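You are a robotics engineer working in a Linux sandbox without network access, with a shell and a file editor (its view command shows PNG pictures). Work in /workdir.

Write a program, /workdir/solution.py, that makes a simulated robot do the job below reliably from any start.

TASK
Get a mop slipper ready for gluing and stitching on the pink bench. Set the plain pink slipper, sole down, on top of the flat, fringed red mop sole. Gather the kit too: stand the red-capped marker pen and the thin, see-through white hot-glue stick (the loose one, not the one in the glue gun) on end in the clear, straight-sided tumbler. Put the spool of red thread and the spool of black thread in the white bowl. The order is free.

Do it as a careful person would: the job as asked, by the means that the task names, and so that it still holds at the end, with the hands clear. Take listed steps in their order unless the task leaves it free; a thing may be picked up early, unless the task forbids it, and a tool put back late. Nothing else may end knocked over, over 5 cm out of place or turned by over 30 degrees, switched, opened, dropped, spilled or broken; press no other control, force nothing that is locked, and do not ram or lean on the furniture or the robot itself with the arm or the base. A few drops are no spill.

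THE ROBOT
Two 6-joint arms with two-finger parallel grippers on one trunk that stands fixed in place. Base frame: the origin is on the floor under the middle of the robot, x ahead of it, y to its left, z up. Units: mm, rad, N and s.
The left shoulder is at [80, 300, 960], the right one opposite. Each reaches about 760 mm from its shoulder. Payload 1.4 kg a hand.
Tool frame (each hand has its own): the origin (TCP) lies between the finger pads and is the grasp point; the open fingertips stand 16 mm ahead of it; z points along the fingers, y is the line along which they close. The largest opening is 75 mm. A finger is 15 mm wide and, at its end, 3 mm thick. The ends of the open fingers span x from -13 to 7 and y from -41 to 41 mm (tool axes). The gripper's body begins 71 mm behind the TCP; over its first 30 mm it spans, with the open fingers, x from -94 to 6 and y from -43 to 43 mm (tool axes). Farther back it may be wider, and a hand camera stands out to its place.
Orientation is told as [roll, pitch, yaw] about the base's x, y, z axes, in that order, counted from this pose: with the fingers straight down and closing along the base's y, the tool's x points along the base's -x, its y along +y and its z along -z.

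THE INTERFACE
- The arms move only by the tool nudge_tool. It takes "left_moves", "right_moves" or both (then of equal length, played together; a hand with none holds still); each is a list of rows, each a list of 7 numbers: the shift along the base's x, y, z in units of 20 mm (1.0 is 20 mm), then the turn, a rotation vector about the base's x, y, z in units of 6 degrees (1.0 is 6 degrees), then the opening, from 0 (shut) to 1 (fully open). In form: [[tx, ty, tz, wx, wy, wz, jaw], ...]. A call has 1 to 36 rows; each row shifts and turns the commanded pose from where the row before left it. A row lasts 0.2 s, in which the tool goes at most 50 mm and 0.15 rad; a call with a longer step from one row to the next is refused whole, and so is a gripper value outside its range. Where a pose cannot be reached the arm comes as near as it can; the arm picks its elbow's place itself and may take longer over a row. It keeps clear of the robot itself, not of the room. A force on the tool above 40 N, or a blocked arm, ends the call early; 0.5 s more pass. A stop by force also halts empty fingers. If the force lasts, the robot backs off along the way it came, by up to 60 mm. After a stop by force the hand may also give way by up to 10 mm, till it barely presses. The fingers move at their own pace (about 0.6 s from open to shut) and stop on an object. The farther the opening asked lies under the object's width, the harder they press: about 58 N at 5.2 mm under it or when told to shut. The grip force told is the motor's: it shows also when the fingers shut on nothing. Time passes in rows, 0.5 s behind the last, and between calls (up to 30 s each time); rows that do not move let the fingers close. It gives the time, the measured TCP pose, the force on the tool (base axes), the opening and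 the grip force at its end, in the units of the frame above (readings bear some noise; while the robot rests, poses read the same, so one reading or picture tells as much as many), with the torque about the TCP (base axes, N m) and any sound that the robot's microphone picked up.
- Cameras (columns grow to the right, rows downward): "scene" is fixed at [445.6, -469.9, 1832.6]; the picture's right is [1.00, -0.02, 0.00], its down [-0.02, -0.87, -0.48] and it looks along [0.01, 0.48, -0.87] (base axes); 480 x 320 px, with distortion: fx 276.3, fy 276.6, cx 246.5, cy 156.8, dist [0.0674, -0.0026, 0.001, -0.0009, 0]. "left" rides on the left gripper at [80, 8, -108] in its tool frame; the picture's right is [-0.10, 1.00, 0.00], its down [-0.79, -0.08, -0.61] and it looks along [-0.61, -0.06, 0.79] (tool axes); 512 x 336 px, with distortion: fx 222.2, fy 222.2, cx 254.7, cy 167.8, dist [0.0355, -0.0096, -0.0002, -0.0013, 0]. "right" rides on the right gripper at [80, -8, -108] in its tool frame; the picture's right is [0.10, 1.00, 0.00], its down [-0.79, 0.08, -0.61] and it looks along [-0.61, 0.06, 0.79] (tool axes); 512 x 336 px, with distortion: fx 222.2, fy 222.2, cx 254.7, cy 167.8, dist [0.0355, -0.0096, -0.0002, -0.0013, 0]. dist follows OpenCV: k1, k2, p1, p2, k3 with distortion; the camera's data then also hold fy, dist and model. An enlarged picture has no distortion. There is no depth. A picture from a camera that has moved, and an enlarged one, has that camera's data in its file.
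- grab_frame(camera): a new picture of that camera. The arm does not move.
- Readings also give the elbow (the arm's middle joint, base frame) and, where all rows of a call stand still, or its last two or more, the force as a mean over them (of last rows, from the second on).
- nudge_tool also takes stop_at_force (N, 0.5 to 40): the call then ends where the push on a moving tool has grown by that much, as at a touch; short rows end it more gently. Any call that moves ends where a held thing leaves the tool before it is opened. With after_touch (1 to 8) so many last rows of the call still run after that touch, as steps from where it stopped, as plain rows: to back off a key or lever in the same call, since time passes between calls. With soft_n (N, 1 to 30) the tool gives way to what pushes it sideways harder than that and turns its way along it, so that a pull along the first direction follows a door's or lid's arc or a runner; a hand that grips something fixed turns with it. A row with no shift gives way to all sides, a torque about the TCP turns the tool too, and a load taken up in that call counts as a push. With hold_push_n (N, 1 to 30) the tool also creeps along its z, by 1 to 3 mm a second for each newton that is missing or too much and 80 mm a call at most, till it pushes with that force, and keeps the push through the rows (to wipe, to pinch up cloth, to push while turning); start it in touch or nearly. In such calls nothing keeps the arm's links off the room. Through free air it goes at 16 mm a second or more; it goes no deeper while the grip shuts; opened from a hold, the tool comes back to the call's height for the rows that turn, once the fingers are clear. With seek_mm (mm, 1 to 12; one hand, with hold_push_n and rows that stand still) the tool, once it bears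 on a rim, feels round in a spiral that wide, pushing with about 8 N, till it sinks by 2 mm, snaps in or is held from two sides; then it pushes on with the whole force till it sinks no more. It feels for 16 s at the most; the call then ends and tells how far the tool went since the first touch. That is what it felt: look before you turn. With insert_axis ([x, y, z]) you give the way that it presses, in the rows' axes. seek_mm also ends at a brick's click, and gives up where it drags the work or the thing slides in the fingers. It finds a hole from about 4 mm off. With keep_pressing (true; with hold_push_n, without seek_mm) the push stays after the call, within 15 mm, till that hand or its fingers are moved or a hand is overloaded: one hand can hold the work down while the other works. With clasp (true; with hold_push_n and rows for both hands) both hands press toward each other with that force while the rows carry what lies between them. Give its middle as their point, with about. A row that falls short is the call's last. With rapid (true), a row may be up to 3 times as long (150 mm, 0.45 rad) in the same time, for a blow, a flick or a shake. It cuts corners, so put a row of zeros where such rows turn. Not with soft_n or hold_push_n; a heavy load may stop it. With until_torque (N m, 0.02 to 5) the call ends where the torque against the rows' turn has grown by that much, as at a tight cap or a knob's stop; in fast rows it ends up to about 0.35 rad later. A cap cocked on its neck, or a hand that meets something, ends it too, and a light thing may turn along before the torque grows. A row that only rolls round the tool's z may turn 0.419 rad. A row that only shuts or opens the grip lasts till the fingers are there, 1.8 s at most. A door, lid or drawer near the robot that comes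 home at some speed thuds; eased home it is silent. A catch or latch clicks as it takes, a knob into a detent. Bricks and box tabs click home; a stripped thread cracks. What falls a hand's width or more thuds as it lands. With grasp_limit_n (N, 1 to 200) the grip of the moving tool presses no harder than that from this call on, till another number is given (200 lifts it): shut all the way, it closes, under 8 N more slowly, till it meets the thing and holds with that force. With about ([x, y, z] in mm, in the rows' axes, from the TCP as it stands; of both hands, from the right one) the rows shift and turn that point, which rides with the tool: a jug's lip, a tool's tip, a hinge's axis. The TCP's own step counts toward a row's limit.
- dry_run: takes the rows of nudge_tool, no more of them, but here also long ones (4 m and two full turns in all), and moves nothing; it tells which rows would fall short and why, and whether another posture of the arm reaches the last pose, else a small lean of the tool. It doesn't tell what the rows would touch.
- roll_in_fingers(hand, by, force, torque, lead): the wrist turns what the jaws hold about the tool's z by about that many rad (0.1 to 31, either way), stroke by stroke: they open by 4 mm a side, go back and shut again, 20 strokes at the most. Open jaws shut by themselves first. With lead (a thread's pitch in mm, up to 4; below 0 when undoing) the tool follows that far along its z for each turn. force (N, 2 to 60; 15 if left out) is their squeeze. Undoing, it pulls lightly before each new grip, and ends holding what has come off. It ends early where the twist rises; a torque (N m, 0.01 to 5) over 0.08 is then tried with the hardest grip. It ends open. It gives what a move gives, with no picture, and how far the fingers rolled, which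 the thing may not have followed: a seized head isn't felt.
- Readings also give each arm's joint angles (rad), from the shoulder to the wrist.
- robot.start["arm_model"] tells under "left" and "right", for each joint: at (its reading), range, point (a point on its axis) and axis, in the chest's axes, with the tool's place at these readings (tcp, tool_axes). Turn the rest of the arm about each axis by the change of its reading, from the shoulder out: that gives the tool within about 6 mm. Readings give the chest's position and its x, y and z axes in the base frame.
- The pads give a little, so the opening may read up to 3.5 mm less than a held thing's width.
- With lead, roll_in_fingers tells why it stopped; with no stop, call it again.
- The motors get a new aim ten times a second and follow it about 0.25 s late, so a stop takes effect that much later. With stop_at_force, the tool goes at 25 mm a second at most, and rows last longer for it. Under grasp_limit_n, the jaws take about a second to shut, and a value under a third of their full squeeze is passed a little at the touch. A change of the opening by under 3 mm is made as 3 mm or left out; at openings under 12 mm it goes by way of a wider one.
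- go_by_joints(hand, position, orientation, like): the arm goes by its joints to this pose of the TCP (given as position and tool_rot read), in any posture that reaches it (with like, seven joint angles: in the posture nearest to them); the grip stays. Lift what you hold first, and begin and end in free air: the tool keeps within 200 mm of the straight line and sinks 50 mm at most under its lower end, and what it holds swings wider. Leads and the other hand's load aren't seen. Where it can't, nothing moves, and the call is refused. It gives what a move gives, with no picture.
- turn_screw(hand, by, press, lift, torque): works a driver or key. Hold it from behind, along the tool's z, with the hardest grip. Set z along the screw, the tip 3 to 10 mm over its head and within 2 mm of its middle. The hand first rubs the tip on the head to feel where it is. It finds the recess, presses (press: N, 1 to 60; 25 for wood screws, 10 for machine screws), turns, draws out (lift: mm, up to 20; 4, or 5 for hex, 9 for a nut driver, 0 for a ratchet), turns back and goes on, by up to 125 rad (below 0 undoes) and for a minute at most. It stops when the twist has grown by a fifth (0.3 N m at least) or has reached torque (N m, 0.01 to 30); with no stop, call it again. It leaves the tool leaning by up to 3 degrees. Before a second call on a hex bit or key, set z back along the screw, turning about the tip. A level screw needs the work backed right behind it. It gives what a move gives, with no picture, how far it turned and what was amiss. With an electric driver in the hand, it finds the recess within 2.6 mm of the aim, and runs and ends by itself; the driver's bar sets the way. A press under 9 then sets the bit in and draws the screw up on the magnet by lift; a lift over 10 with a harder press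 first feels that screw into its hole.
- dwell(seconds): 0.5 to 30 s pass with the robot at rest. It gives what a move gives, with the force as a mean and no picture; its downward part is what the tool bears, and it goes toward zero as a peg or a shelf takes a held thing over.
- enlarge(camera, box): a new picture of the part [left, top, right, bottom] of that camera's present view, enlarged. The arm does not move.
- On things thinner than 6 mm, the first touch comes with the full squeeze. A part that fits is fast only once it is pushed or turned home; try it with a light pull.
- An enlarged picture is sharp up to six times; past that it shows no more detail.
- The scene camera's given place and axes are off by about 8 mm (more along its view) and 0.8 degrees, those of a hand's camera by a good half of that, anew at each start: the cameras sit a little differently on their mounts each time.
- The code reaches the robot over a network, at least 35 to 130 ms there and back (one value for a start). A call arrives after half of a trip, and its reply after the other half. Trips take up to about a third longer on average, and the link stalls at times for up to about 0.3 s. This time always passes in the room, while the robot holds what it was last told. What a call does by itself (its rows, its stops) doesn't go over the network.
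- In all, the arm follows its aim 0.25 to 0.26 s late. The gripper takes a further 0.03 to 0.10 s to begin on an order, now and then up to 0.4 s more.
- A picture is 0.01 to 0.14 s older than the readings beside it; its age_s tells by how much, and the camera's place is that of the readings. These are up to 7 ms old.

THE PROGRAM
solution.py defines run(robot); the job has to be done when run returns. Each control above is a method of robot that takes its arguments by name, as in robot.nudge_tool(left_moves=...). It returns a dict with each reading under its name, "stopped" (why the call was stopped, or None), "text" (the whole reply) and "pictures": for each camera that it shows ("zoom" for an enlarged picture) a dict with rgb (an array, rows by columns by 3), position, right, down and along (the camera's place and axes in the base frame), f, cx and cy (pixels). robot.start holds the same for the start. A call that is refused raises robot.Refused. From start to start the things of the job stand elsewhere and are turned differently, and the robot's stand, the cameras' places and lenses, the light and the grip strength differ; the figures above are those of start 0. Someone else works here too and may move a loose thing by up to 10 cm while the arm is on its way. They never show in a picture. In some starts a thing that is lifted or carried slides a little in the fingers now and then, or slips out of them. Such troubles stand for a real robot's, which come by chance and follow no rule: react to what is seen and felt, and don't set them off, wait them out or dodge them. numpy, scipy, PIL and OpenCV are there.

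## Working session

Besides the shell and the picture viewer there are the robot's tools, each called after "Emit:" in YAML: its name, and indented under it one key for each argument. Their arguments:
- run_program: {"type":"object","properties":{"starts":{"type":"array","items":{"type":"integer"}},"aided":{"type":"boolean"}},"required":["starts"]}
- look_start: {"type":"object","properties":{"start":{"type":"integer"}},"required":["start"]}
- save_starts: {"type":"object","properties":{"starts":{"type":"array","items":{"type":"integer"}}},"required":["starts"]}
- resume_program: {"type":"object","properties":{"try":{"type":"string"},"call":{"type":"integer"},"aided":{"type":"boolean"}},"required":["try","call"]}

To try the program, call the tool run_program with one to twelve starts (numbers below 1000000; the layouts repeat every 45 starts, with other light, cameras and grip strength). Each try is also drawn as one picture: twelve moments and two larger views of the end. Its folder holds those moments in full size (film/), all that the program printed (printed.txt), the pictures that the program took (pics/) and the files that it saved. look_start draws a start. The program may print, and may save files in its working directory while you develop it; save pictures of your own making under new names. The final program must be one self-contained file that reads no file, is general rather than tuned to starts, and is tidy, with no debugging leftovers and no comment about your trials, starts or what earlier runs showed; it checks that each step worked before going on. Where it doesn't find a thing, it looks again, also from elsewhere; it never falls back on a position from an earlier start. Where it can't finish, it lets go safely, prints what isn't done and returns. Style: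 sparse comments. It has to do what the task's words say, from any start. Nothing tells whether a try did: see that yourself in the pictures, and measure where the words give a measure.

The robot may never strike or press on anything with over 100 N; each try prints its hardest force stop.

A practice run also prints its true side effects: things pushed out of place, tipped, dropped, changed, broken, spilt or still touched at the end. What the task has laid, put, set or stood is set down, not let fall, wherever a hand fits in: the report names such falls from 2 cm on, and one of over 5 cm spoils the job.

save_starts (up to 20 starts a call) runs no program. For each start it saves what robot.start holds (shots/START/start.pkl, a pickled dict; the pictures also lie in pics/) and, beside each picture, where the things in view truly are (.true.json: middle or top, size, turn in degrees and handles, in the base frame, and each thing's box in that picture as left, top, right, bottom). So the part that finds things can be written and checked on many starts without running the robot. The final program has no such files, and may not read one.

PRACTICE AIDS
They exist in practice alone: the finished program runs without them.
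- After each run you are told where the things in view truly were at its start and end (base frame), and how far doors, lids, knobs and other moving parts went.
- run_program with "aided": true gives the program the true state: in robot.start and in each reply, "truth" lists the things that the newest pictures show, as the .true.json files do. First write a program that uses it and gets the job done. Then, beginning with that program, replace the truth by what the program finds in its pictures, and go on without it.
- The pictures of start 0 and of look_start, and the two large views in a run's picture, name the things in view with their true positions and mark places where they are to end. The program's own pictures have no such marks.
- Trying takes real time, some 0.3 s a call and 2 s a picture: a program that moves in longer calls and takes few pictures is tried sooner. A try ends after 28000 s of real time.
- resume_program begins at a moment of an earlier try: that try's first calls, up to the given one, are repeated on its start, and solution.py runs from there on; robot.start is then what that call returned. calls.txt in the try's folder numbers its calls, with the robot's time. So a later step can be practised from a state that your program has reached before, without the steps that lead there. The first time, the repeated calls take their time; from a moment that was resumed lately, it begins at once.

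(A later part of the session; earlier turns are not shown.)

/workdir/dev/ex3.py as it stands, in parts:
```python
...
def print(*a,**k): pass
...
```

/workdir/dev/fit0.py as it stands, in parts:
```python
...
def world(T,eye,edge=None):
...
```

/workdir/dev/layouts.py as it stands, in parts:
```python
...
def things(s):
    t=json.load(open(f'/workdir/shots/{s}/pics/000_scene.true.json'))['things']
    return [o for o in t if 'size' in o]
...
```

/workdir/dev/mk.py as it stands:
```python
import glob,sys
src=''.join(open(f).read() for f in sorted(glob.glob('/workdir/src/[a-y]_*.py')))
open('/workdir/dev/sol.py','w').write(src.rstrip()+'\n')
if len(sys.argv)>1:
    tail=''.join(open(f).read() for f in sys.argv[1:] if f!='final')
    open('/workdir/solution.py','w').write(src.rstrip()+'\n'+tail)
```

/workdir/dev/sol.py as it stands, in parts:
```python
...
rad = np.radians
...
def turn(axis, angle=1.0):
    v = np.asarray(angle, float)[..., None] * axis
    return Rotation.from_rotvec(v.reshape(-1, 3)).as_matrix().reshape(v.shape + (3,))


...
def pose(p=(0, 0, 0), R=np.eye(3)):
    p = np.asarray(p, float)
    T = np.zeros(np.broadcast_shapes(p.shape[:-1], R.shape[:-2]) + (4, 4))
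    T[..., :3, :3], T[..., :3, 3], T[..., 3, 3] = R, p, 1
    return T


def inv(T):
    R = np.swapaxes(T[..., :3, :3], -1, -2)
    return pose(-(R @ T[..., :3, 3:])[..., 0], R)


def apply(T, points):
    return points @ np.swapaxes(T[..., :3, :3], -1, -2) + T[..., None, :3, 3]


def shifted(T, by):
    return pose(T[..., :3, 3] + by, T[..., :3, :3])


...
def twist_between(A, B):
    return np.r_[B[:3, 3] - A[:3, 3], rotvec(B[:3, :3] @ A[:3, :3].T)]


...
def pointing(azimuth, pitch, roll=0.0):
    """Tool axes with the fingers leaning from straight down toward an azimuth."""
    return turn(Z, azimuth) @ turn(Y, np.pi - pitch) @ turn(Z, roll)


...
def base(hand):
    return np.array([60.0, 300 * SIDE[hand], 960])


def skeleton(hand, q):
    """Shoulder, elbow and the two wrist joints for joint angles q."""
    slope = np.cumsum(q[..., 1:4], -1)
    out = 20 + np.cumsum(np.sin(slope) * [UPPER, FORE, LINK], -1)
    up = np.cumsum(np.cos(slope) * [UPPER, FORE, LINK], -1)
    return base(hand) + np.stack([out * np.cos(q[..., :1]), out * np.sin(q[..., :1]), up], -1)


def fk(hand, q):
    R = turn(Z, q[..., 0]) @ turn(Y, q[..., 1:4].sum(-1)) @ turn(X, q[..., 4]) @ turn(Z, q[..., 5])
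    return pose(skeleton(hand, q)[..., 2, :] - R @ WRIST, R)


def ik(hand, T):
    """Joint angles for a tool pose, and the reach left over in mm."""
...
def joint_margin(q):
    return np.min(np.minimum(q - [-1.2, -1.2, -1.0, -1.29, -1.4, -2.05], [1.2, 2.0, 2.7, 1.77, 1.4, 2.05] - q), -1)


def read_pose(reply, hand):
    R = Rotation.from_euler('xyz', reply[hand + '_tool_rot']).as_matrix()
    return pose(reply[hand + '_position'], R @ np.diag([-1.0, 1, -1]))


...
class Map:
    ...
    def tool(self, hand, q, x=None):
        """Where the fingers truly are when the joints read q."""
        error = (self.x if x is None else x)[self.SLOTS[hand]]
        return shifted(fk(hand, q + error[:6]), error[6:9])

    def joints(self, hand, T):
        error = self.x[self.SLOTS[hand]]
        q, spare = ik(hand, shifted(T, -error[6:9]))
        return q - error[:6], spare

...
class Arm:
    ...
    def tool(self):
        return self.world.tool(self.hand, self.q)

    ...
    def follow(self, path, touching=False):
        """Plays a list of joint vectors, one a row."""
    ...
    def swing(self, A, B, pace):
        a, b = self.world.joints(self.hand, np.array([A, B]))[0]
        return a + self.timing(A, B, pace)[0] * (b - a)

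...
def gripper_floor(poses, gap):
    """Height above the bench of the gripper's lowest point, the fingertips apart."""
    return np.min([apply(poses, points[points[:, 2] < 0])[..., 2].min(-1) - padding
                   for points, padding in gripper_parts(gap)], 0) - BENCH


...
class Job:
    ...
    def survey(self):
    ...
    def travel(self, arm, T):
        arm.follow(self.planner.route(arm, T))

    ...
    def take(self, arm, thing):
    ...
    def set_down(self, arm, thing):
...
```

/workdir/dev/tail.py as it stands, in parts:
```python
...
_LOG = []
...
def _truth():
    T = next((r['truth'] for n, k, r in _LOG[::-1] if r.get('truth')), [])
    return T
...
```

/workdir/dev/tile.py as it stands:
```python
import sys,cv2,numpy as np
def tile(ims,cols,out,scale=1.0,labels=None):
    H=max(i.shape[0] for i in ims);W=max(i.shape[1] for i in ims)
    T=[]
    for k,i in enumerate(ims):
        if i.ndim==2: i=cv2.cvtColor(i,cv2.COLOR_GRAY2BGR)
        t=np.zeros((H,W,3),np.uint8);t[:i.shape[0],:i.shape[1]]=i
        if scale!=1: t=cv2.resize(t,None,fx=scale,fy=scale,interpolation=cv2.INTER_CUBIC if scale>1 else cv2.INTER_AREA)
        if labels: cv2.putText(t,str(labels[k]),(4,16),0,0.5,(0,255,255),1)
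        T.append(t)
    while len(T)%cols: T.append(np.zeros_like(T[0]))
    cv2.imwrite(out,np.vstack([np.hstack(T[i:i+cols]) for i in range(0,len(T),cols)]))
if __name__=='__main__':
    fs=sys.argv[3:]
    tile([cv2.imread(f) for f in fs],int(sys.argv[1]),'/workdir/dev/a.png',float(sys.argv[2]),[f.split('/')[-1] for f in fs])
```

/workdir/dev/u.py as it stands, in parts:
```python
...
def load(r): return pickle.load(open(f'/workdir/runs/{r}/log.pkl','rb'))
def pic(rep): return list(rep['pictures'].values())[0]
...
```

View /workdir/dev/a.png

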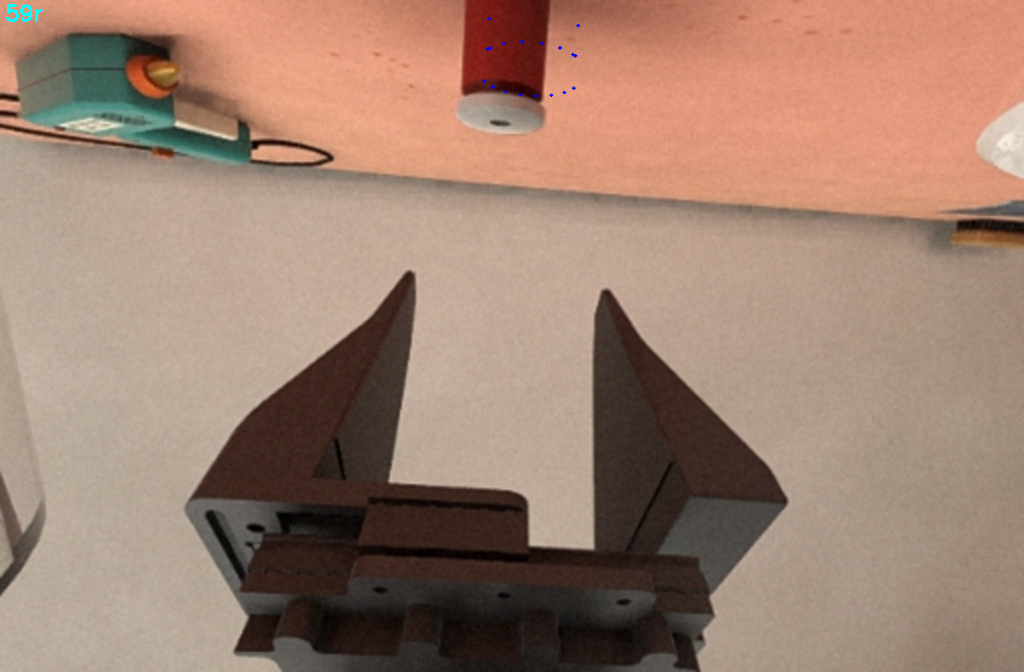

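```bash
cd /workdir && cat > dev/exp_sag.py <<'E'

def _run(robot):
    job = Job(robot)
    job.survey()
    arm = job.arms['right']; th = job.world.things['marker']
    job.take(arm, th)
    job.travel(arm, pose((520, -300, 1050), pointing(0, .9, 1.0)))
    robot.grab_frame(camera='scene')
    rng = np.random.default_rng(1); rec = []
    while len(rec) < 110:
        az = rng.uniform(-.3, .5); r = rng.uniform(400, 750)
        T = pose(base('right') * [1, 1, 0] + [r * np.cos(az), r * np.sin(az), rng.uniform(930, 1080)],
                 pointing(az + rng.uniform(-.9, .9), rad(rng.uniform(0, 95)), rng.uniform(-1.7, 1.7)))
        q, spare = job.world.joints('right', T)
        if spare < 1 or joint_margin(q) < .1: continue
        P = job.world.tool('right', arm.swing(arm.tool, T, 20))
        if (apply(P @ arm.grip, th.shape.cloud[::5])[..., 2].min() < 925) or gripper_floor(P, 16).min() < 125: continue
        before = arm.reading
        try: arm.follow(arm.swing(arm.tool, T, 40))
        except Setback: break
        rec.append((before, arm.reading, arm.q, [t for t in _truth() if t['name'] == 'marker pen'], _LOG[-1][2]['right_joint angles']))
    _pk.dump((rec, arm.grip, job.world.x), open('sag.pkl', 'wb'))
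    job.set_down(arm, th)
E
python3 dev/mk.py dev/tail.py dev/exp_sag.py
```

```text
(no output)
```

Emit:
run_program:
  starts: [0,7,4,1]
  aided: true

```text
start 0: the program ran to its end; ended at 533 s after 166 calls; force stops 0; side effects: none; picture: runs/012_start0/film.png
truly, at the start (base frame, mm): thread spool middle [632.0, -146.0, 821.0], turned -132.0 degrees; white bowl middle [646.0, 20.0, 831.0], turned -93.0 degrees; thread spool middle [533.0, -158.0, 821.0], turned 48.0 degrees; glue stick middle [495.0, -76.0, 803.0], turned 118.0 degrees; tumbler middle [589.0, -334.0, 855.0], turned -174.0 degrees; marker pen middle [501.0, -317.0, 809.0], turned -83.0 degrees; right-foot plain slipper middle [562.0, 221.0, 834.0], turned -9.0 degrees; mop sole middle [599.0, 494.0, 808.0], turned 83.0 degrees; craft drawer middle [670.0, 300.0, 673.0], slid to 0.0 (shut 0.0, open 340.0); mending drawer middle [670.0, -233.0, 673.0], slid to 0.0 (shut 0.0, open 340.0)
truly, at the end (base frame, mm): thread spool middle [632.0, -146.0, 821.0], turned -132.0 degrees; white bowl middle [646.0, 20.0, 831.0], turned -93.0 degrees; thread spool middle [533.0, -158.0, 821.0], turned 48.0 degrees; glue stick middle [495.0, -76.0, 803.0], turned 118.0 degrees; tumbler middle [589.0, -334.0, 855.0], turned -174.0 degrees; marker pen middle [586.0, -321.0, 877.0], turned 2.0 degrees; right-foot plain slipper middle [562.0, 221.0, 834.0], turned -9.0 degrees; mop sole middle [599.0, 494.0, 808.0], turned 83.0 degrees; glue gun plug middle [900.0, -528.0, 885.0], turned -180.0 degrees; glue gun middle [929.0, -249.0, 816.0], turned 128.0 degrees; glue gun trigger middle [935.0, -256.0, 816.0], slid to -0.0 (shut 0.0, open 14.0); loaded glue stick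 middle [958.0, -355.0, 816.0], slid to 0.0 (shut 0.0, open 80.0)
truly, parts that move: craft drawer slides from 0 (shut) to 340 (open) mm: 0 at the start, 0 to 0 on the way, 0 at the end; mending drawer slides from 0 (shut) to 340 (open) mm: 0 at the start, 0 to 0 on the way, 0 at the end; glue gun trigger slides from 0 (shut) to 14 (open) mm: -0 at the start, -0 to -0 on the way, -0 at the end; loaded glue stick slides from 0 (shut) to 80 (open) mm: 0 at the start, 0 to 0 on the way, 0 at the end

start 7: the program crashed; ended at 520 s after 154 calls; force stops 0; side effects: tumbler tipped; tumbler was pushed out of place; marker is still touched; picture: runs/012_start7/film.png
truly, at the start (base frame, mm): thread spool middle [711.0, 0.0, 821.0], turned -50.0 degrees; white bowl middle [562.0, 42.0, 831.0], turned -93.0 degrees; thread spool middle [626.0, -176.0, 821.0], turned 39.0 degrees; glue stick middle [538.0, -98.0, 803.0], turned 138.0 degrees; tumbler middle [545.0, -228.0, 855.0], turned 60.0 degrees; marker pen middle [500.0, -337.0, 809.0], turned 152.0 degrees; right-foot plain slipper middle [614.0, 215.0, 834.0], turned 3.0 degrees; mop sole middle [583.0, 484.0, 808.0], turned -179.0 degrees; craft drawer middle [670.0, 300.0, 673.0], slid to 0.0 (shut 0.0, open 340.0); mending drawer middle [670.0, -233.0, 673.0], slid to 0.0 (shut 0.0, open 340.0)
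truly, at the end (base frame, mm): thread spool middle [711.0, 0.0, 821.0], turned -50.0 degrees; white bowl middle [562.0, 42.0, 831.0], turned -93.0 degrees; thread spool middle [627.0, -177.0, 821.0], turned 39.0 degrees; glue stick middle [538.0, -98.0, 803.0], turned 138.0 degrees; tumbler middle [637.0, -229.0, 834.0], turned 92.0 degrees; marker pen middle [588.0, -216.0, 989.0], turned -5.0 degrees; right-foot plain slipper middle [614.0, 215.0, 834.0], turned 3.0 degrees; mop sole middle [583.0, 484.0, 808.0], turned -179.0 degrees; glue gun middle [929.0, -249.0, 816.0], turned 128.0 degrees
truly, parts that move: craft drawer slides from 0 (shut) to 340 (open) mm: 0 at the start, 0 to 0 on the way, 0 at the end; mending drawer slides from 0 (shut) to 340 (open) mm: 0 at the start, 0 to 0 on the way, 0 at the end; glue gun trigger slides from 0 (shut) to 14 (open) mm: -0 at the start, -0 to -0 on the way, -0 at the end
Traceback (most recent call last):
  File "solution.py", line 1282, in run
    p = _Proxy(robot); _run(p)
                       ~~~~^^^
  File "solution.py", line 1312, in _run
    job.set_down(arm, th)
    ~~~~~~~~~~~~^^^^^^^^^
  File "solution.py", line 1244, in g
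    try: r = f(self, *a, **k)
             ~^^^^^^^^^^^^^^^
  File "solution.py", line 1167, in set_down
    move, hover = self.approach(arm, goal, lambda: self.planner.setting(arm.hand, thing, arm.grip), height)
                  ~~~~~~~~~~~~~^^^^^^^^^^^^^^^^^^^^^^^^^^^^^^^^^^^^^^^^^^^^^^^^^^^^^^^^^^^^^^^^^^^^^^^^^^^^
  File "solution.py", line 1244, in g
    try: r = f(self, *a, **k)
             ~^^^^^^^^^^^^^^^
  File "solution.py", line 1141, in approach
    raise Setback(f'the {target.name} has gone')
<run_path>.Setback: the tumbler has gone

start 4: the program crashed; ended at 84 s after 37 calls; force stops 0; side effects: none; picture: runs/012_start4/film.png
truly, at the start (base frame, mm): thread spool middle [767.0, -121.0, 821.0], turned 149.0 degrees; white bowl middle [630.0, 0.0, 831.0], turned 166.0 degrees; thread spool middle [560.0, -135.0, 821.0], turned -133.0 degrees; glue stick middle [504.0, -206.0, 803.0], turned 180.0 degrees; tumbler middle [638.0, -196.0, 855.0], turned 169.0 degrees; marker pen middle [645.0, -320.0, 809.0], turned 0.0 degrees; right-foot plain slipper middle [600.0, 161.0, 834.0], turned 0.0 degrees; mop sole middle [637.0, 417.0, 808.0], turned -170.0 degrees; mending drawer middle [670.0, -283.0, 673.0], slid to 0.0 (shut 0.0, open 340.0); craft drawer middle [670.0, 250.0, 673.0], slid to 0.0 (shut 0.0, open 340.0)
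truly, at the end (base frame, mm): thread spool middle [767.0, -121.0, 821.0], turned 149.0 degrees; white bowl middle [630.0, 0.0, 831.0], turned 166.0 degrees; thread spool middle [560.0, -135.0, 821.0], turned -133.0 degrees; glue stick middle [504.0, -206.0, 803.0], turned 180.0 degrees; tumbler middle [638.0, -196.0, 855.0], turned 169.0 degrees; marker pen middle [597.0, -328.0, 809.0], turned 132.0 degrees; right-foot plain slipper middle [600.0, 161.0, 834.0], turned 0.0 degrees; mop sole middle [637.0, 417.0, 808.0], turned -170.0 degrees; glue gun middle [929.0, -299.0, 816.0], turned 128.0 degrees; glue gun trigger middle [935.0, -306.0, 816.0], slid to -0.0 (shut 0.0, open 14.0)
truly, parts that move: mending drawer slides from 0 (shut) to 340 (open) mm: 0 at the start, 0 to 0 on the way, 0 at the end; craft drawer slides from 0 (shut) to 340 (open) mm: 0 at the start, 0 to 0 on the way, 0 at the end; glue gun trigger slides from 0 (shut) to 14 (open) mm: -0 at the start, -0 to -0 on the way, -0 at the end; loaded glue stick slides from 0 (shut) to 80 (open) mm: 0 at the start, 0 to 0 on the way, 0 at the end
Traceback (most recent call last):
  File "solution.py", line 1282, in run
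    p = _Proxy(robot); _run(p)
                       ~~~~^^^
  File "solution.py", line 1296, in _run
    job.travel(arm, pose((520, -300, 1050), pointing(0, .9, 1.0)))
    ~~~~~~~~~~^^^^^^^^^^^^^^^^^^^^^^^^^^^^^^^^^^^^^^^^^^^^^^^^^^^^
  File "solution.py", line 1244, in g
    try: r = f(self, *a, **k)
             ~^^^^^^^^^^^^^^^
  File "solution.py", line 1118, in travel
    arm.follow(self.planner.route(arm, T))
    ~~~~~~~~~~^^^^^^^^^^^^^^^^^^^^^^^^^^^^
  File "solution.py", line 726, in follow
    self.send(np.repeat(steps / splits[:, None], splits.astype(int), 0) / np.repeat([20, rad(6)], 3))
    ~~~~~~~~~^^^^^^^^^^^^^^^^^^^^^^^^^^^^^^^^^^^^^^^^^^^^^^^^^^^^^^^^^^^^^^^^^^^^^^^^^^^^^^^^^^^^^^^^
  File "solution.py", line 711, in send
    raise Setback(reply['stopped'])
<run_path>.Setback: stopped in row 11 (right hand): the held thing left the tool; the commanded pose is now the measured one

start 1: the program crashed; ended at 552 s after 155 calls; force stops 0; side effects: tumbler tipped; tumbler was pushed out of place; marker is still touched; picture: runs/012_start1/film.png
truly, at the start (base frame, mm): thread spool middle [730.0, -237.0, 821.0], turned -134.0 degrees; white bowl middle [583.0, -58.0, 831.0], turned -86.0 degrees; thread spool middle [619.0, -237.0, 821.0], turned -105.0 degrees; glue stick middle [523.0, -211.0, 803.0], turned 150.0 degrees; tumbler middle [624.0, -368.0, 855.0], turned -164.0 degrees; marker pen middle [508.0, -399.0, 809.0], turned 127.0 degrees; right-foot plain slipper middle [600.0, 111.0, 834.0], turned 0.0 degrees; mop sole middle [681.0, 343.0, 808.0], turned -162.0 degrees; mending drawer middle [670.0, -333.0, 673.0], slid to 0.0 (shut 0.0, open 340.0); craft drawer middle [670.0, 200.0, 673.0], slid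 to 0.0 (shut 0.0, open 340.0)
truly, at the end (base frame, mm): thread spool middle [730.0, -237.0, 821.0], turned -134.0 degrees; white bowl middle [583.0, -58.0, 831.0], turned -86.0 degrees; thread spool middle [619.0, -237.0, 821.0], turned -105.0 degrees; glue stick middle [523.0, -211.0, 803.0], turned 150.0 degrees; tumbler middle [541.0, -410.0, 834.0], turned 132.0 degrees; marker pen middle [670.0, -357.0, 994.0], turned 2.0 degrees; right-foot plain slipper middle [600.0, 111.0, 834.0], turned 0.0 degrees; mop sole middle [681.0, 343.0, 808.0], turned -162.0 degrees; glue gun middle [929.0, -349.0, 816.0], turned 128.0 degrees; glue gun trigger middle [935.0, -356.0, 816.0], slid to -0.0 (shut 0.0, open 14.0); glue gun switch middle [967.0, -392.0, 835.0], slid to 0.0 (shut 0.0, open 12.0); glue gun plug middle [900.0, -628.0, 885.0], turned -180.0 degrees; loaded glue stick middle [958.0, -455.0, 816.0], slid to 0.0 (shut 0.0, open 80.0)
truly, parts that move: mending drawer slides from 0 (shut) to 340 (open) mm: 0 at the start, 0 to 0 on the way, 0 at the end; craft drawer slides from 0 (shut) to 340 (open) mm: 0 at the start, 0 to 0 on the way, 0 at the end; glue gun trigger slides from 0 (shut) to 14 (open) mm: -0 at the start, -0 to -0 on the way, -0 at the end; loaded glue stick slides from 0 (shut) to 80 (open) mm: 0 at the start, 0 to 0 on the way, 0 at the end; glue gun switch slides from 0 (shut) to 12 (open) mm: 0 at the start, 0 to 0 on the way, 0 at the end
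Traceback (most recent call last):
  File "solution.py", line 1282, in run
    p = _Proxy(robot); _run(p)
                       ~~~~^^^
  File "solution.py", line 1312, in _run
    job.set_down(arm, th)
    ~~~~~~~~~~~~^^^^^^^^^
  File "solution.py", line 1244, in g
    try: r = f(self, *a, **k)
             ~^^^^^^^^^^^^^^^
  File "solution.py", line 1167, in set_down
    move, hover = self.approach(arm, goal, lambda: self.planner.setting(arm.hand, thing, arm.grip), height)
                  ~~~~~~~~~~~~~^^^^^^^^^^^^^^^^^^^^^^^^^^^^^^^^^^^^^^^^^^^^^^^^^^^^^^^^^^^^^^^^^^^^^^^^^^^^
  File "solution.py", line 1244, in g
    try: r = f(self, *a, **k)
             ~^^^^^^^^^^^^^^^
  File "solution.py", line 1141, in approach
    raise Setback(f'the {target.name} has gone')
<run_path>.Setback: the tumbler has gone
```

```bash
cd /workdir && cat > dev/g1.py <<'E'
from u import *
for r in ('012_start0','012_start7','012_start1'):
    rec,grip,x=pickle.load(open(f'/workdir/runs/{r}/sag.pkl','rb'))
    print(r,len(rec),'grip',apply(grip,8.8*Z)[0],grip[:3,0])
    e=x[21:36]
    for i,(b,rd,q,t,j) in enumerate(rec):
        if not t or i%8: continue
        T=shifted(fk('right',q+e[:6]),e[6:9]); t=t[0]
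        ax=turn(Z,rad(t['yaw']))@turn(Y,-rad(t['tilt']))@X
        print(i,apply(inv(T),np.array(t['centre']))[0].round(0),t['tilt'],t['yaw'],np.degrees(q).round(0), (T[:3,:3]@grip[:3,0]).round(2), t['foot_top_z'])
E
python3 dev/g1.py; python3 - <<'E'
import pickle
L=pickle.load(open('/workdir/runs/012_start4/log.pkl','rb'))
for n,k,r in L[-4:]: print(n,r.get('t'),r.get('right_position'),r.get('right_finger_gap'),r.get('right_finger_force'),r.get('stopped'),[(t['centre'],t['tilt']) for t in r['truth'] if t['name']=='marker pen'], [l for l in r['text'].split('\n') if 'sound' in l or 'heard' in l])
E
```

```text
012_start0 110 grip [52.25  0.05  9.18] [ 1. -0.  0.]
0 [43.  1.  9.] 46 57.0 [ -9.   9.  84.  43.  16. 108.] [0.55 0.84 0.03] [1021.0, 1053.0]
8 [60.  8.  5.] 40 -66.0 [   9.   32.   54.   54.   -9. -104.] [ 0.41 -0.91  0.03] [994.0, 1024.0]
16 [52. -8. 11.] 33 143.0 [-16.  32.  30.  87.  10.  17.] [-0.67  0.5  -0.54] [998.0, 1087.0]
24 [45. -7.  9.] 55 87.0 [-3. 18. 85. 23. 16. 68.] [ 0.05  0.9  -0.44] [925.0, 1009.0]
32 [50. -9.  7.] 45 136.0 [-11.   4.  77.  54.  -1.  24.] [-0.56  0.53 -0.64] [974.0, 1080.0]
40 [51. -8.  8.] 29 146.0 [ 1. 33. 40. 79. -4. 32.] [-0.77  0.51 -0.38] [968.0, 1042.0]
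48 [53. -8. 10.] 62 137.0 [25. 34. 45. 48. 38. 36.] [-0.37  0.35 -0.86] [947.0, 1076.0]
56 [46. -2. 12.] 66 49.0 [ 10.   2. 101.  29.  53. 101.] [ 0.61  0.7  -0.38] [973.0, 1048.0]
64 [ 52. -10.   6.] 36 154.0 [-23.  55.   9.  91. -26.   2.] [-0.82  0.39 -0.41] [938.0, 1018.0]
72 [44. -1.  5.] 94 82.0 [-21.  27. 123. -64. -14.  89.] [ 0.12  0.99 -0.02] [978.0, 1002.0]
80 [46. -5.  8.] 50 107.0 [19.  8. 77. 47. 14. 76.] [-0.27  0.9  -0.34] [1011.0, 1083.0]
88 [61.  1. 12.] 59 -134.0 [ 11.  22.  67.  49.  44. -54.] [-0.69 -0.72  0.01] [1052.0, 1080.0]
96 [64. -0.  7.] 75 -113.0 [-12.  28.  75.   3.   4. -66.] [-0.37 -0.84 -0.39] [993.0, 1069.0]
104 [60.  4. 10.] 14 -89.0 [ 27.  24.  59.  85.   7. -66.] [ 0.02 -1.    0.03] [978.0, 1004.0]
012_start7 110 grip [52.22  0.    2.59] [ 0.99  0.01 -0.14]
0 [57. -2. -5.] 57 137.0 [-10.   7.  96.  29. -37.  54.] [-0.72  0.69 -0.05] [998.0, 1033.0]
8 [55. -4.  1.] 38 118.0 [-19.  43.  45.  65. -25.  54.] [-0.48  0.87  0.14] [945.0, 983.0]
16 [55.  5. 12.] 58 -116.0 [ 17.  27.  62.  45.  41. -58.] [-0.64 -0.76  0.08] [1040.0, 1073.0]
24 [52.  9. 15.] 51 -89.0 [ 33.  17.  63.  56.  15. -48.] [-0.22 -0.95 -0.24] [1001.0, 1085.0]
32 [58. -4. 26.] 73 57.0 [15. 44. 41. 50. 43. 83.] [ 0.08  0.87 -0.48] [913.0, 1026.0]
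40 [63. -2. 31.] 54 147.0 [  6.  15.  73.  68. -46.  36.] [-0.97  0.2   0.12] [1011.0, 1065.0]
48 [57. -3. 26.] 63 69.0 [-10.  -8.  95.  45.  14.  68.] [-0.03  0.94 -0.33] [964.0, 1070.0]
56 [62.  2. 24.] 99 101.0 [  7.  44.  78. -32. -25.  68.] [-0.6   0.69 -0.39] [944.0, 1017.0]
64 [61.  2. 28.] 86 -119.0 [ -1.  45.  59.  -1.  46. -63.] [-0.83 -0.5  -0.26] [973.0, 1036.0]
72 [58.  4. 24.] 96 -82.0 [ 14.  60.  37.   1.  26. -46.] [-0.36 -0.7  -0.62] [917.0, 1019.0]
80 [58.  6. 28.] 49 -102.0 [-15.  22.  72.  51.  -9. -71.] [-0.49 -0.85 -0.19] [893.0, 989.0]
88 [61.  2. 27.] 71 156.0 [ -6.  23.  67.  41. -14.   3.] [-0.74  0.09 -0.67] [894.0, 1029.0]
96 [58. -5. 28.] 38 82.0 [-9. 31. 64. 53. -5. 81.] [-0.1   0.99  0.11] [903.0, 967.0]
104 [55.  7. 27.] 51 -77.0 [ 30.   3.  87.  49.  15. -59.] [-0.13 -0.99 -0.07] [971.0, 1049.0]
012_start1 110 grip [53.61 -0.   -0.4 ] [ 0.98 -0.   -0.21]
0 [50. -1. -8.] 48 66.0 [ -8.  10.  83.  46.  15. 109.] [0.41 0.89 0.19] [1019.0, 1073.0]
8 [58. -4.  6.] 23 112.0 [28. 32. 55. 77. 16. 92.] [-0.41  0.91 -0.06] [919.0, 969.0]
16 [57.  6.  9.] 93 136.0 [ -0.  -0. 119. -23. -54.  28.] [-0.56  0.12 -0.82] [949.0, 1076.0]
24 [56.  4. 14.] 73 -74.0 [  2.  38.  73.   2. -10. -77.] [-0.09 -0.98 -0.2 ] [924.0, 992.0]
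32 [56. -3. 25.] 79 79.0 [ 3. 37. 52. 26.  8. 53.] [-0.34  0.79 -0.5 ] [959.0, 1070.0]
40 [56. -4. 27.] 53 70.0 [15. 24. 58. 64. 26. 96.] [-0.01  0.99 -0.13] [963.0, 1053.0]
48 [61. -3. 27.] 58 131.0 [  3.  22.  98.  21. -45.  54.] [-0.91  0.38  0.15] [904.0, 951.0]
56 [60. -2. 28.] 65 109.0 [30.  9. 76. 65. 36. 66.] [-0.54  0.67 -0.52] [917.0, 1046.0]
64 [54. -2. 27.] 87 49.0 [  8.  -3. 100.  22.  41.  48.] [-0.08  0.69 -0.72] [952.0, 1081.0]
72 [58.  7. 31.] 51 -110.0 [ 37.  20.  72.  67.  39. -26.] [-0.68 -0.73  0.05] [945.0, 1014.0]
80 [53. -2. 25.] 81 47.0 [  5.   7. 105.   7.  38.  70.] [ 0.16  0.87 -0.47] [930.0, 1033.0]
88 [60. -4. 29.] 108 -91.0 [ -3.  52.  49. -11.  32. -34.] [-0.46 -0.3  -0.83] [935.0, 1057.0]
96 [59.  4. 29.] 75 -91.0 [ 26.  32.  77.  13.  33. -51.] [-0.52 -0.81 -0.26] [908.0, 993.0]
104 [59. -2. 29.] 92 -108.0 [  7.  -6. 119. -10.  43. -57.] [-0.74 -0.54 -0.4 ] [1002.0, 1083.0]
nudge_tool 76.5 [591.6, -317.3, 824.2] 45.9 0.2 None [([645.0, -320.0, 809.0], 0)] []
nudge_tool 78.7 [592.7, -318.7, 823.9] 15.7 28.8 None [([645.0, -321.0, 809.0], 0)] []
nudge_tool 80.8 [590.5, -318.1, 863.7] 15.7 28.4 None [([643.0, -321.0, 846.0], 1)] []
nudge_tool 83.7 [543.0, -293.6, 1013.9] 0.0 27.5 stopped in row 11 (right hand): the held thing left the tool; the commanded pose is now the measured one [([597.0, -328.0, 809.0], 18)] []
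```

```bash
cd /workdir && cat > dev/g2.py <<'E'
from u import *
from scipy.optimize import least_squares
def feats(q):
    """gravity torque proxies about each joint"""
    T=fk('right',q); sk=skeleton('right',q)
    sh=base('right')+20*np.c_[np.cos(q[:,0]),np.sin(q[:,0]),0*q[:,0]]
    hand=apply(T,np.array([[-35.,0,-95]]))[:,0]
    ay=turn(Z,q[:,0])@Y
    ax4=(turn(Z,q[:,0])@turn(Y,q[:,1:4].sum(1)))@X
    def tq(p,o,a): return np.einsum('ij,ij->i',np.cross(p-o,-Z),a)
    m=[((sh+sk[:,0])/2,1.3),((sk[:,0]+sk[:,1])/2,1.0),(sk[:,1],.4),(sk[:,2],.4),(hand,1.0)]
    return np.c_[0*q[:,0],sum(w*tq(p,sh,ay) for p,w in m)/1000,sum(w*tq(p,sk[:,0],ay) for p,w in m[1:])/1000,sum(w*tq(p,sk[:,1],ay) for p,w in m[3:])/1000,tq(hand,sk[:,2],ax4)/1000,tq(hand,sk[:,2],T[:,:3,2])/1000]
if __name__=='__main__':
  for r,lo in (('012_start0',0),('012_start7',40),('012_start1',40)):
    rec,grip,x=pickle.load(open(f'/workdir/runs/{r}/sag.pkl','rb'))
    e=x[21:36]
    zs=[apply(inv(shifted(fk('right',q+e[:6]),e[6:9])),np.array(t[0]['centre']))[0][2] for b,rd,q,t,j in rec]
    print(r,np.round(zs[:45]).astype(int))
    rec=rec[lo:]
    B=np.array([a[0] for a in rec]);Q=np.array([a[1] for a in rec]);C=np.array([a[3][0]['centre'] for a in rec])
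    yaw=rad([a[3][0]['yaw'] for a in rec]); ext=np.array([np.diff(a[3][0]['foot_top_z'])[0] for a in rec])
    F=feats(Q); S=np.sign(Q-B)
    def res(p,use):
        q=Q+rad(p[:6])+use[0]*rad(p[6:12])*F-use[1]*rad(p[12:18])*S
        T=shifted(fk('right',q),p[18:21])
        c=apply(T,p[21:24][None])[:,0]; ax=T[:,:3,:3]@(turn(Y,p[24])@turn(Z,p[25])@X)
        h=np.hypot(ax[:,0],ax[:,1])
        dy=(np.arctan2(ax[:,1],ax[:,0])-yaw+np.pi/2)%np.pi-np.pi/2
        return np.r_[(c-C).ravel(),dy*h*57*(h>.5),(135*np.abs(ax[:,2])+p[26]*h-ext)*.4,p[:18]*.03,p[22]*3,p[25]*150]
    for use in ((0,0),(0,1),(1,0),(1,1)):
        p0=np.zeros(27);p0[21:24]=52,0,10;p0[26]=17
        s=least_squares(res,p0,args=(use,),loss='soft_l1',f_scale=1.5); p=s.x; n=len(Q)
        print(use,'rms',s.fun[:3*n].reshape(-1,3).std(0),s.fun[3*n:4*n].std().round(2),s.fun[4*n:5*n].std().round(2),'off',p[:6],'sag',p[6:12],'play',p[12:18],'sh',p[18:21],p[21:24])
    print('F range',F.min(0),F.max(0)); print('ekf',np.degrees(e[:6]),e[6:9])
E
python3 dev/g2.py
```

```text
012_start0 [ 9  2 14  5 -1  0  8  3  5  2  3 11  3  9  2  6 11  6  7  8  7 13  4  7  9  8  1  4  2  9  8  0  7  0  9 -1  1  0  5  6  8  6  2  2  9]
(0, 0) rms [0.49 1.13 0.66] 0.34 0.81 off [ 0.24  0.1   0.14 -0.07  1.06  1.74] sag [ 0.  0.  0. -0.  0. -0.] play [-0. -0.  0. -0.  0. -0.] sh [-1.33  1.06  1.62] [52.55  0.22  6.65]
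(0, 1) rms [0.45 0.43 0.47] 0.28 0.82 off [ 0.24  0.29 -0.14 -0.14  1.03  1.68] sag [ 0. -0. -0.  0.  0.  0.] play [0.15 0.01 0.02 0.01 0.07 0.06] sh [-2.77  0.82  1.38] [52.78  0.21  6.73]
(1, 0) rms [0.47 1.03 0.45] 0.32 0.83 off [ 0.22 -1.15  0.23 -0.02  1.01  1.73] sag [0.   0.55 0.13 0.78 4.97 2.38] play [ 0.  0.  0.  0.  0. -0.] sh [-0.02  1.15 -2.19] [52.47  0.22  6.91]
(1, 1) rms [0.35 0.37 0.38] 0.27 0.83 off [ 0.24 -0.31 -0.29 -0.2   1.    1.68] sag [ 0.    0.26  0.33  1.35  8.01 13.05] play [0.14 0.02 0.02 0.01 0.03 0.05] sh [-2.34  0.79 -0.09] [52.8   0.21  7.27]
F range [-0.    0.4   0.46  0.02 -0.04 -0.01] [-0.    1.54  0.75  0.17  0.04  0.01]
ekf [ 0.62 -0.13 -0.18  0.18  1.02  1.37] [1.18 6.66 1.3 ]
012_start7 [-5  0 -2 -2 -3  1  3  2  1  7  6 12 10  6 12 14 12  9 10 11 14 13 14 14 15 18 18 12 13 16 17 23 26 25 26 26 29 27 27 29 31 28 24 27 27]
(0, 0) rms [0.67 1.27 0.73] 0.42 0.78 off [-0.29  0.19 -0.06 -1.08 -0.87 -0.97] sag [-0.  0.  0. -0. -0. -0.] play [ 0. -0. -0.  0.  0. -0.] sh [-5.88  0.44  1.73] [56.39  0.2  30.8 ]
(0, 1) rms [0.49 0.44 0.56] 0.43 0.78 off [-0.3   0.37 -0.38 -1.06 -0.89 -1.  ] sag [-0.  0. -0. -0.  0. -0.] play [0.15 0.01 0.03 0.03 0.03 0.  ] sh [-7.23  0.23  1.1 ] [56.37  0.19 30.9 ]
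(1, 0) rms [0.62 1.2  0.46] 0.42 0.75 off [-0.29 -0.93  0.23 -1.36 -0.87 -0.98] sag [ -0.     0.49  -0.15   3.61   5.49 -21.08] play [-0. -0.  0.  0.  0.  0.] sh [-5.18  0.62 -1.45] [56.34  0.2  31.44]
(1, 1) rms [0.39 0.41 0.44] 0.39 0.74 off [-0.28 -0.28 -0.27 -1.31 -0.88 -1.03] sag [  0.     0.29   0.1    2.92   9.06 -10.01] play [ 0.14  0.03  0.02  0.03 -0.    0.02] sh [-6.84  0.23  0.35] [56.43  0.19 31.6 ]
F range [ 0.    0.58  0.59  0.04 -0.05 -0.01] [0.   1.55 0.74 0.17 0.05 0.01]
ekf [-0.42 -0.05 -0.17 -0.72 -0.57 -1.25] [1.29 1.04 1.22]
012_start1 [ -8 -10  -5  -8 -12 -12   0   7   6   2   0   1  17  11  10  13   9  20  20  19  13  13  13  18  14  22  27  26  22  24  25  26  25  27  26  24  26  23  30  31  27  28  30  26  33]
(0, 0) rms [1.52 1.42 1.74] 0.57 0.78 off [-0.01  0.32  0.21 -2.91  0.39  1.11] sag [ 0. -0. -0.  0. -0. -0.] play [-0.  0. -0.  0. -0. -0.] sh [-12.06   2.1    4.59] [55.63  0.2  31.48]
(0, 1) rms [1.52 0.66 1.54] 0.53 0.77 off [ 0.04  0.47 -0.1  -2.9   0.44  1.18] sag [ 0. -0. -0.  0.  0.  0.] play [ 0.16 -0.02  0.01 -0.01  0.11 -0.02] sh [-13.55   1.48   4.02] [55.67  0.2  31.77]
(1, 0) rms [1.46 1.25 1.39] 0.56 0.76 off [ 0.02 -1.24  0.8  -3.2   0.39  1.13] sag [ -0.     0.66  -0.31   3.99  11.74 -18.88] play [-0.  0.  0.  0.  0.  0.] sh [-10.79   1.88   1.06] [55.63  0.2  32.53]
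(1, 1) rms [1.42 0.61 1.4 ] 0.53 0.75 off [ 0.05 -0.44  0.2  -3.18  0.42  1.17] sag [ -0.     0.39  -0.07   3.33   9.6  -13.36] play [0.15 0.01 0.01 0.   0.07 0.02] sh [-12.9    1.44   2.38] [55.67  0.2  32.6 ]
F range [-0.    0.54  0.45  0.03 -0.04 -0.01] [-0.    1.57  0.74  0.17  0.05  0.01]
ekf [ 0.26 -0.3  -0.22 -1.8   1.24  1.11] [-4.47  3.08  0.4 ]
```

```bash
cd /workdir && cat > dev/g3.py <<'E'
from g2 import *
for r,lo,hi in (('012_start0',0,110),('012_start7',40,110),('012_start1',50,110)):
    rec,grip,x=pickle.load(open(f'/workdir/runs/{r}/sag.pkl','rb'))
    q0=ik('right',read_pose(load(r)[0][2],'right'))[0]
    rec=rec[lo:hi]
    B=np.array([a[0] for a in rec]);Q=np.array([a[2] for a in rec]);C=np.array([a[3][0]['centre'] for a in rec])
    yaw=rad([a[3][0]['yaw'] for a in rec]); ext=np.array([np.diff(a[3][0]['foot_top_z'])[0] for a in rec])
    def model(p,Q): return shifted(fk('right',Q+rad(p[:6])+rad([0,p[6],p[7],p[8],p[9],0])*(feats(Q)-feats(q0[None]))),p[18:21])
    def res(p):
        T=model(p,Q)
        c=apply(T,p[21:24][None])[:,0]; ax=T[:,:3,:3]@(turn(Y,p[24])@turn(Z,p[25])@X)
        h=np.hypot(ax[:,0],ax[:,1])
        dy=(np.arctan2(ax[:,1],ax[:,0])-yaw+np.pi/2)%np.pi-np.pi/2
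        return np.r_[(c-C).ravel(),dy*h*57*(h>.5),(135*np.abs(ax[:,2])+p[26]*h-ext)*.4,p[:18]*.03,p[22]*3,p[25]*150]
    p0=np.zeros(27);p0[21:24]=52,0,10;p0[26]=17
    s=least_squares(res,p0,loss='soft_l1',f_scale=1.); p=s.x; n=len(Q)
    print(r,'rms',s.fun[:3*n].reshape(-1,3).std(0),'off',p[:6],'sag',p[6:10],'sh',p[18:21],p[21:24])
    print('   at start',twist_between(fk('right',q0),model(p,q0[None])[0])*[1,1,1,57.3,57.3,57.3], np.degrees(q0))
    for T in (pose((766,-140,839),pointing(.22,rad(60))),pose((600,-300,930),pointing(0,rad(90))),pose((550,-200,820),pointing(.2,0))):
        q=ik('right',T)[0]; e=x[21:36]
        print('   true-read',twist_between(T,model(p,q[None])[0])*[1,1,1,57.3,57.3,57.3],' ekf-read',twist_between(T,shifted(fk('right',q+e[:6]),e[6:9]))*[1,1,1,57.3,57.3,57.3])
E
python3 dev/g3.py
```

```text
012_start0 rms [0.38 0.37 0.41] off [ 0.24 -0.11 -0.06 -0.18  1.    1.7 ] sag [0.32 0.23 1.22 8.  ] sh [-2.19  0.79 -0.26] [52.74  0.17  7.25]
   at start [-1.    0.57  0.38 -1.   -0.34 -1.47] [-0.3  26.57 80.   73.44 -0.52 -0.3 ]
   true-read [-4.94  1.59 -1.68  0.93  0.31 -1.48]  ekf-read [-2.16 11.94  3.57  0.69  0.01 -0.94]
   true-read [-1.88  1.43  0.91  1.71 -0.13 -0.76]  ekf-read [ 1.88 10.58  2.95  1.37 -0.13 -0.4 ]
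   true-read [-17.51  -1.92  -3.77  -0.93  -0.39  -1.47]  ekf-read [-15.35   6.66   0.03  -0.97  -0.35  -0.75]
012_start7 rms [0.4  0.42 0.5 ] off [-0.29 -0.01 -0.16 -1.4  -0.88 -1.02] sag [0.3  0.08 3.12 8.25] sh [-6.85  0.27  0.68] [56.47  0.15 31.72]
   at start [-0.07  0.31  0.28  0.85 -1.58  0.74] [-0.37 26.53 79.85 73.73  0.29 -0.26]
   true-read [-6.3  -1.48  2.22 -0.25 -0.94  0.98]  ekf-read [ 2.47 -3.38  5.27 -0.59 -1.09  0.69]
   true-read [-5.54 -0.65  5.23 -1.03 -0.99  0.58]  ekf-read [ 2.55 -2.2   5.78 -1.26 -0.93  0.14]
   true-read [-16.81  -2.44  -4.03   1.13  -1.22   0.74]  ekf-read [-10.55  -4.28  -1.47   0.73  -0.81   0.84]
012_start1 rms [1.26 0.58 1.15] off [ 0.04  0.01  0.   -3.12  0.44  1.23] sag [0.31 0.33 2.58 7.85] sh [-13.18   1.57   2.33] [55.87  0.15 32.48]
   at start [-0.08  1.43  0.07 -0.44 -3.11 -1.19] [-0.24 26.64 79.88 74.41 -0.4  -0.24]
   true-read [-8.92  2.76  8.04  1.39 -2.19 -0.93]  ekf-read [-1.    4.35 11.6   0.89 -2.19 -1.37]
   true-read [-11.38   1.64  13.43   1.24  -2.65  -0.37]  ekf-read [-2.2   2.72 12.17  1.14 -2.33 -0.96]
   true-read [-16.78   0.87  -4.17   0.19  -2.97  -1.2 ]  ekf-read [-11.5    1.06  -0.67  -0.72  -2.53  -0.88]
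```

```bash
cd /workdir && cat > dev/h1.py <<'E'
from u import *
import re
ims=[]
for run in sys.argv[1:]:
    L=load(run); N=open(f'/workdir/runs/{run}/notes.txt').read()
    row=[]
    for c in re.findall(r'(\d+) approach \[right,tumbler',N):
        c=int(c)
        a,b=pic(L[c-2][2])['rgb'],pic(L[c-1][2])['rgb']
        row+= [cv2.resize(a[:260,96:416],(320,260)),cv2.resize(b,(480,320))[30:290,80:400]]
    ims.append(np.hstack(row[:4]))
cv2.imwrite('/workdir/dev/a.png',np.vstack(ims)[:,:,::-1])
E
python3 dev/h1.py 011_start1 011_start3 011_start9 011_start11
```

```text
(no output)
```

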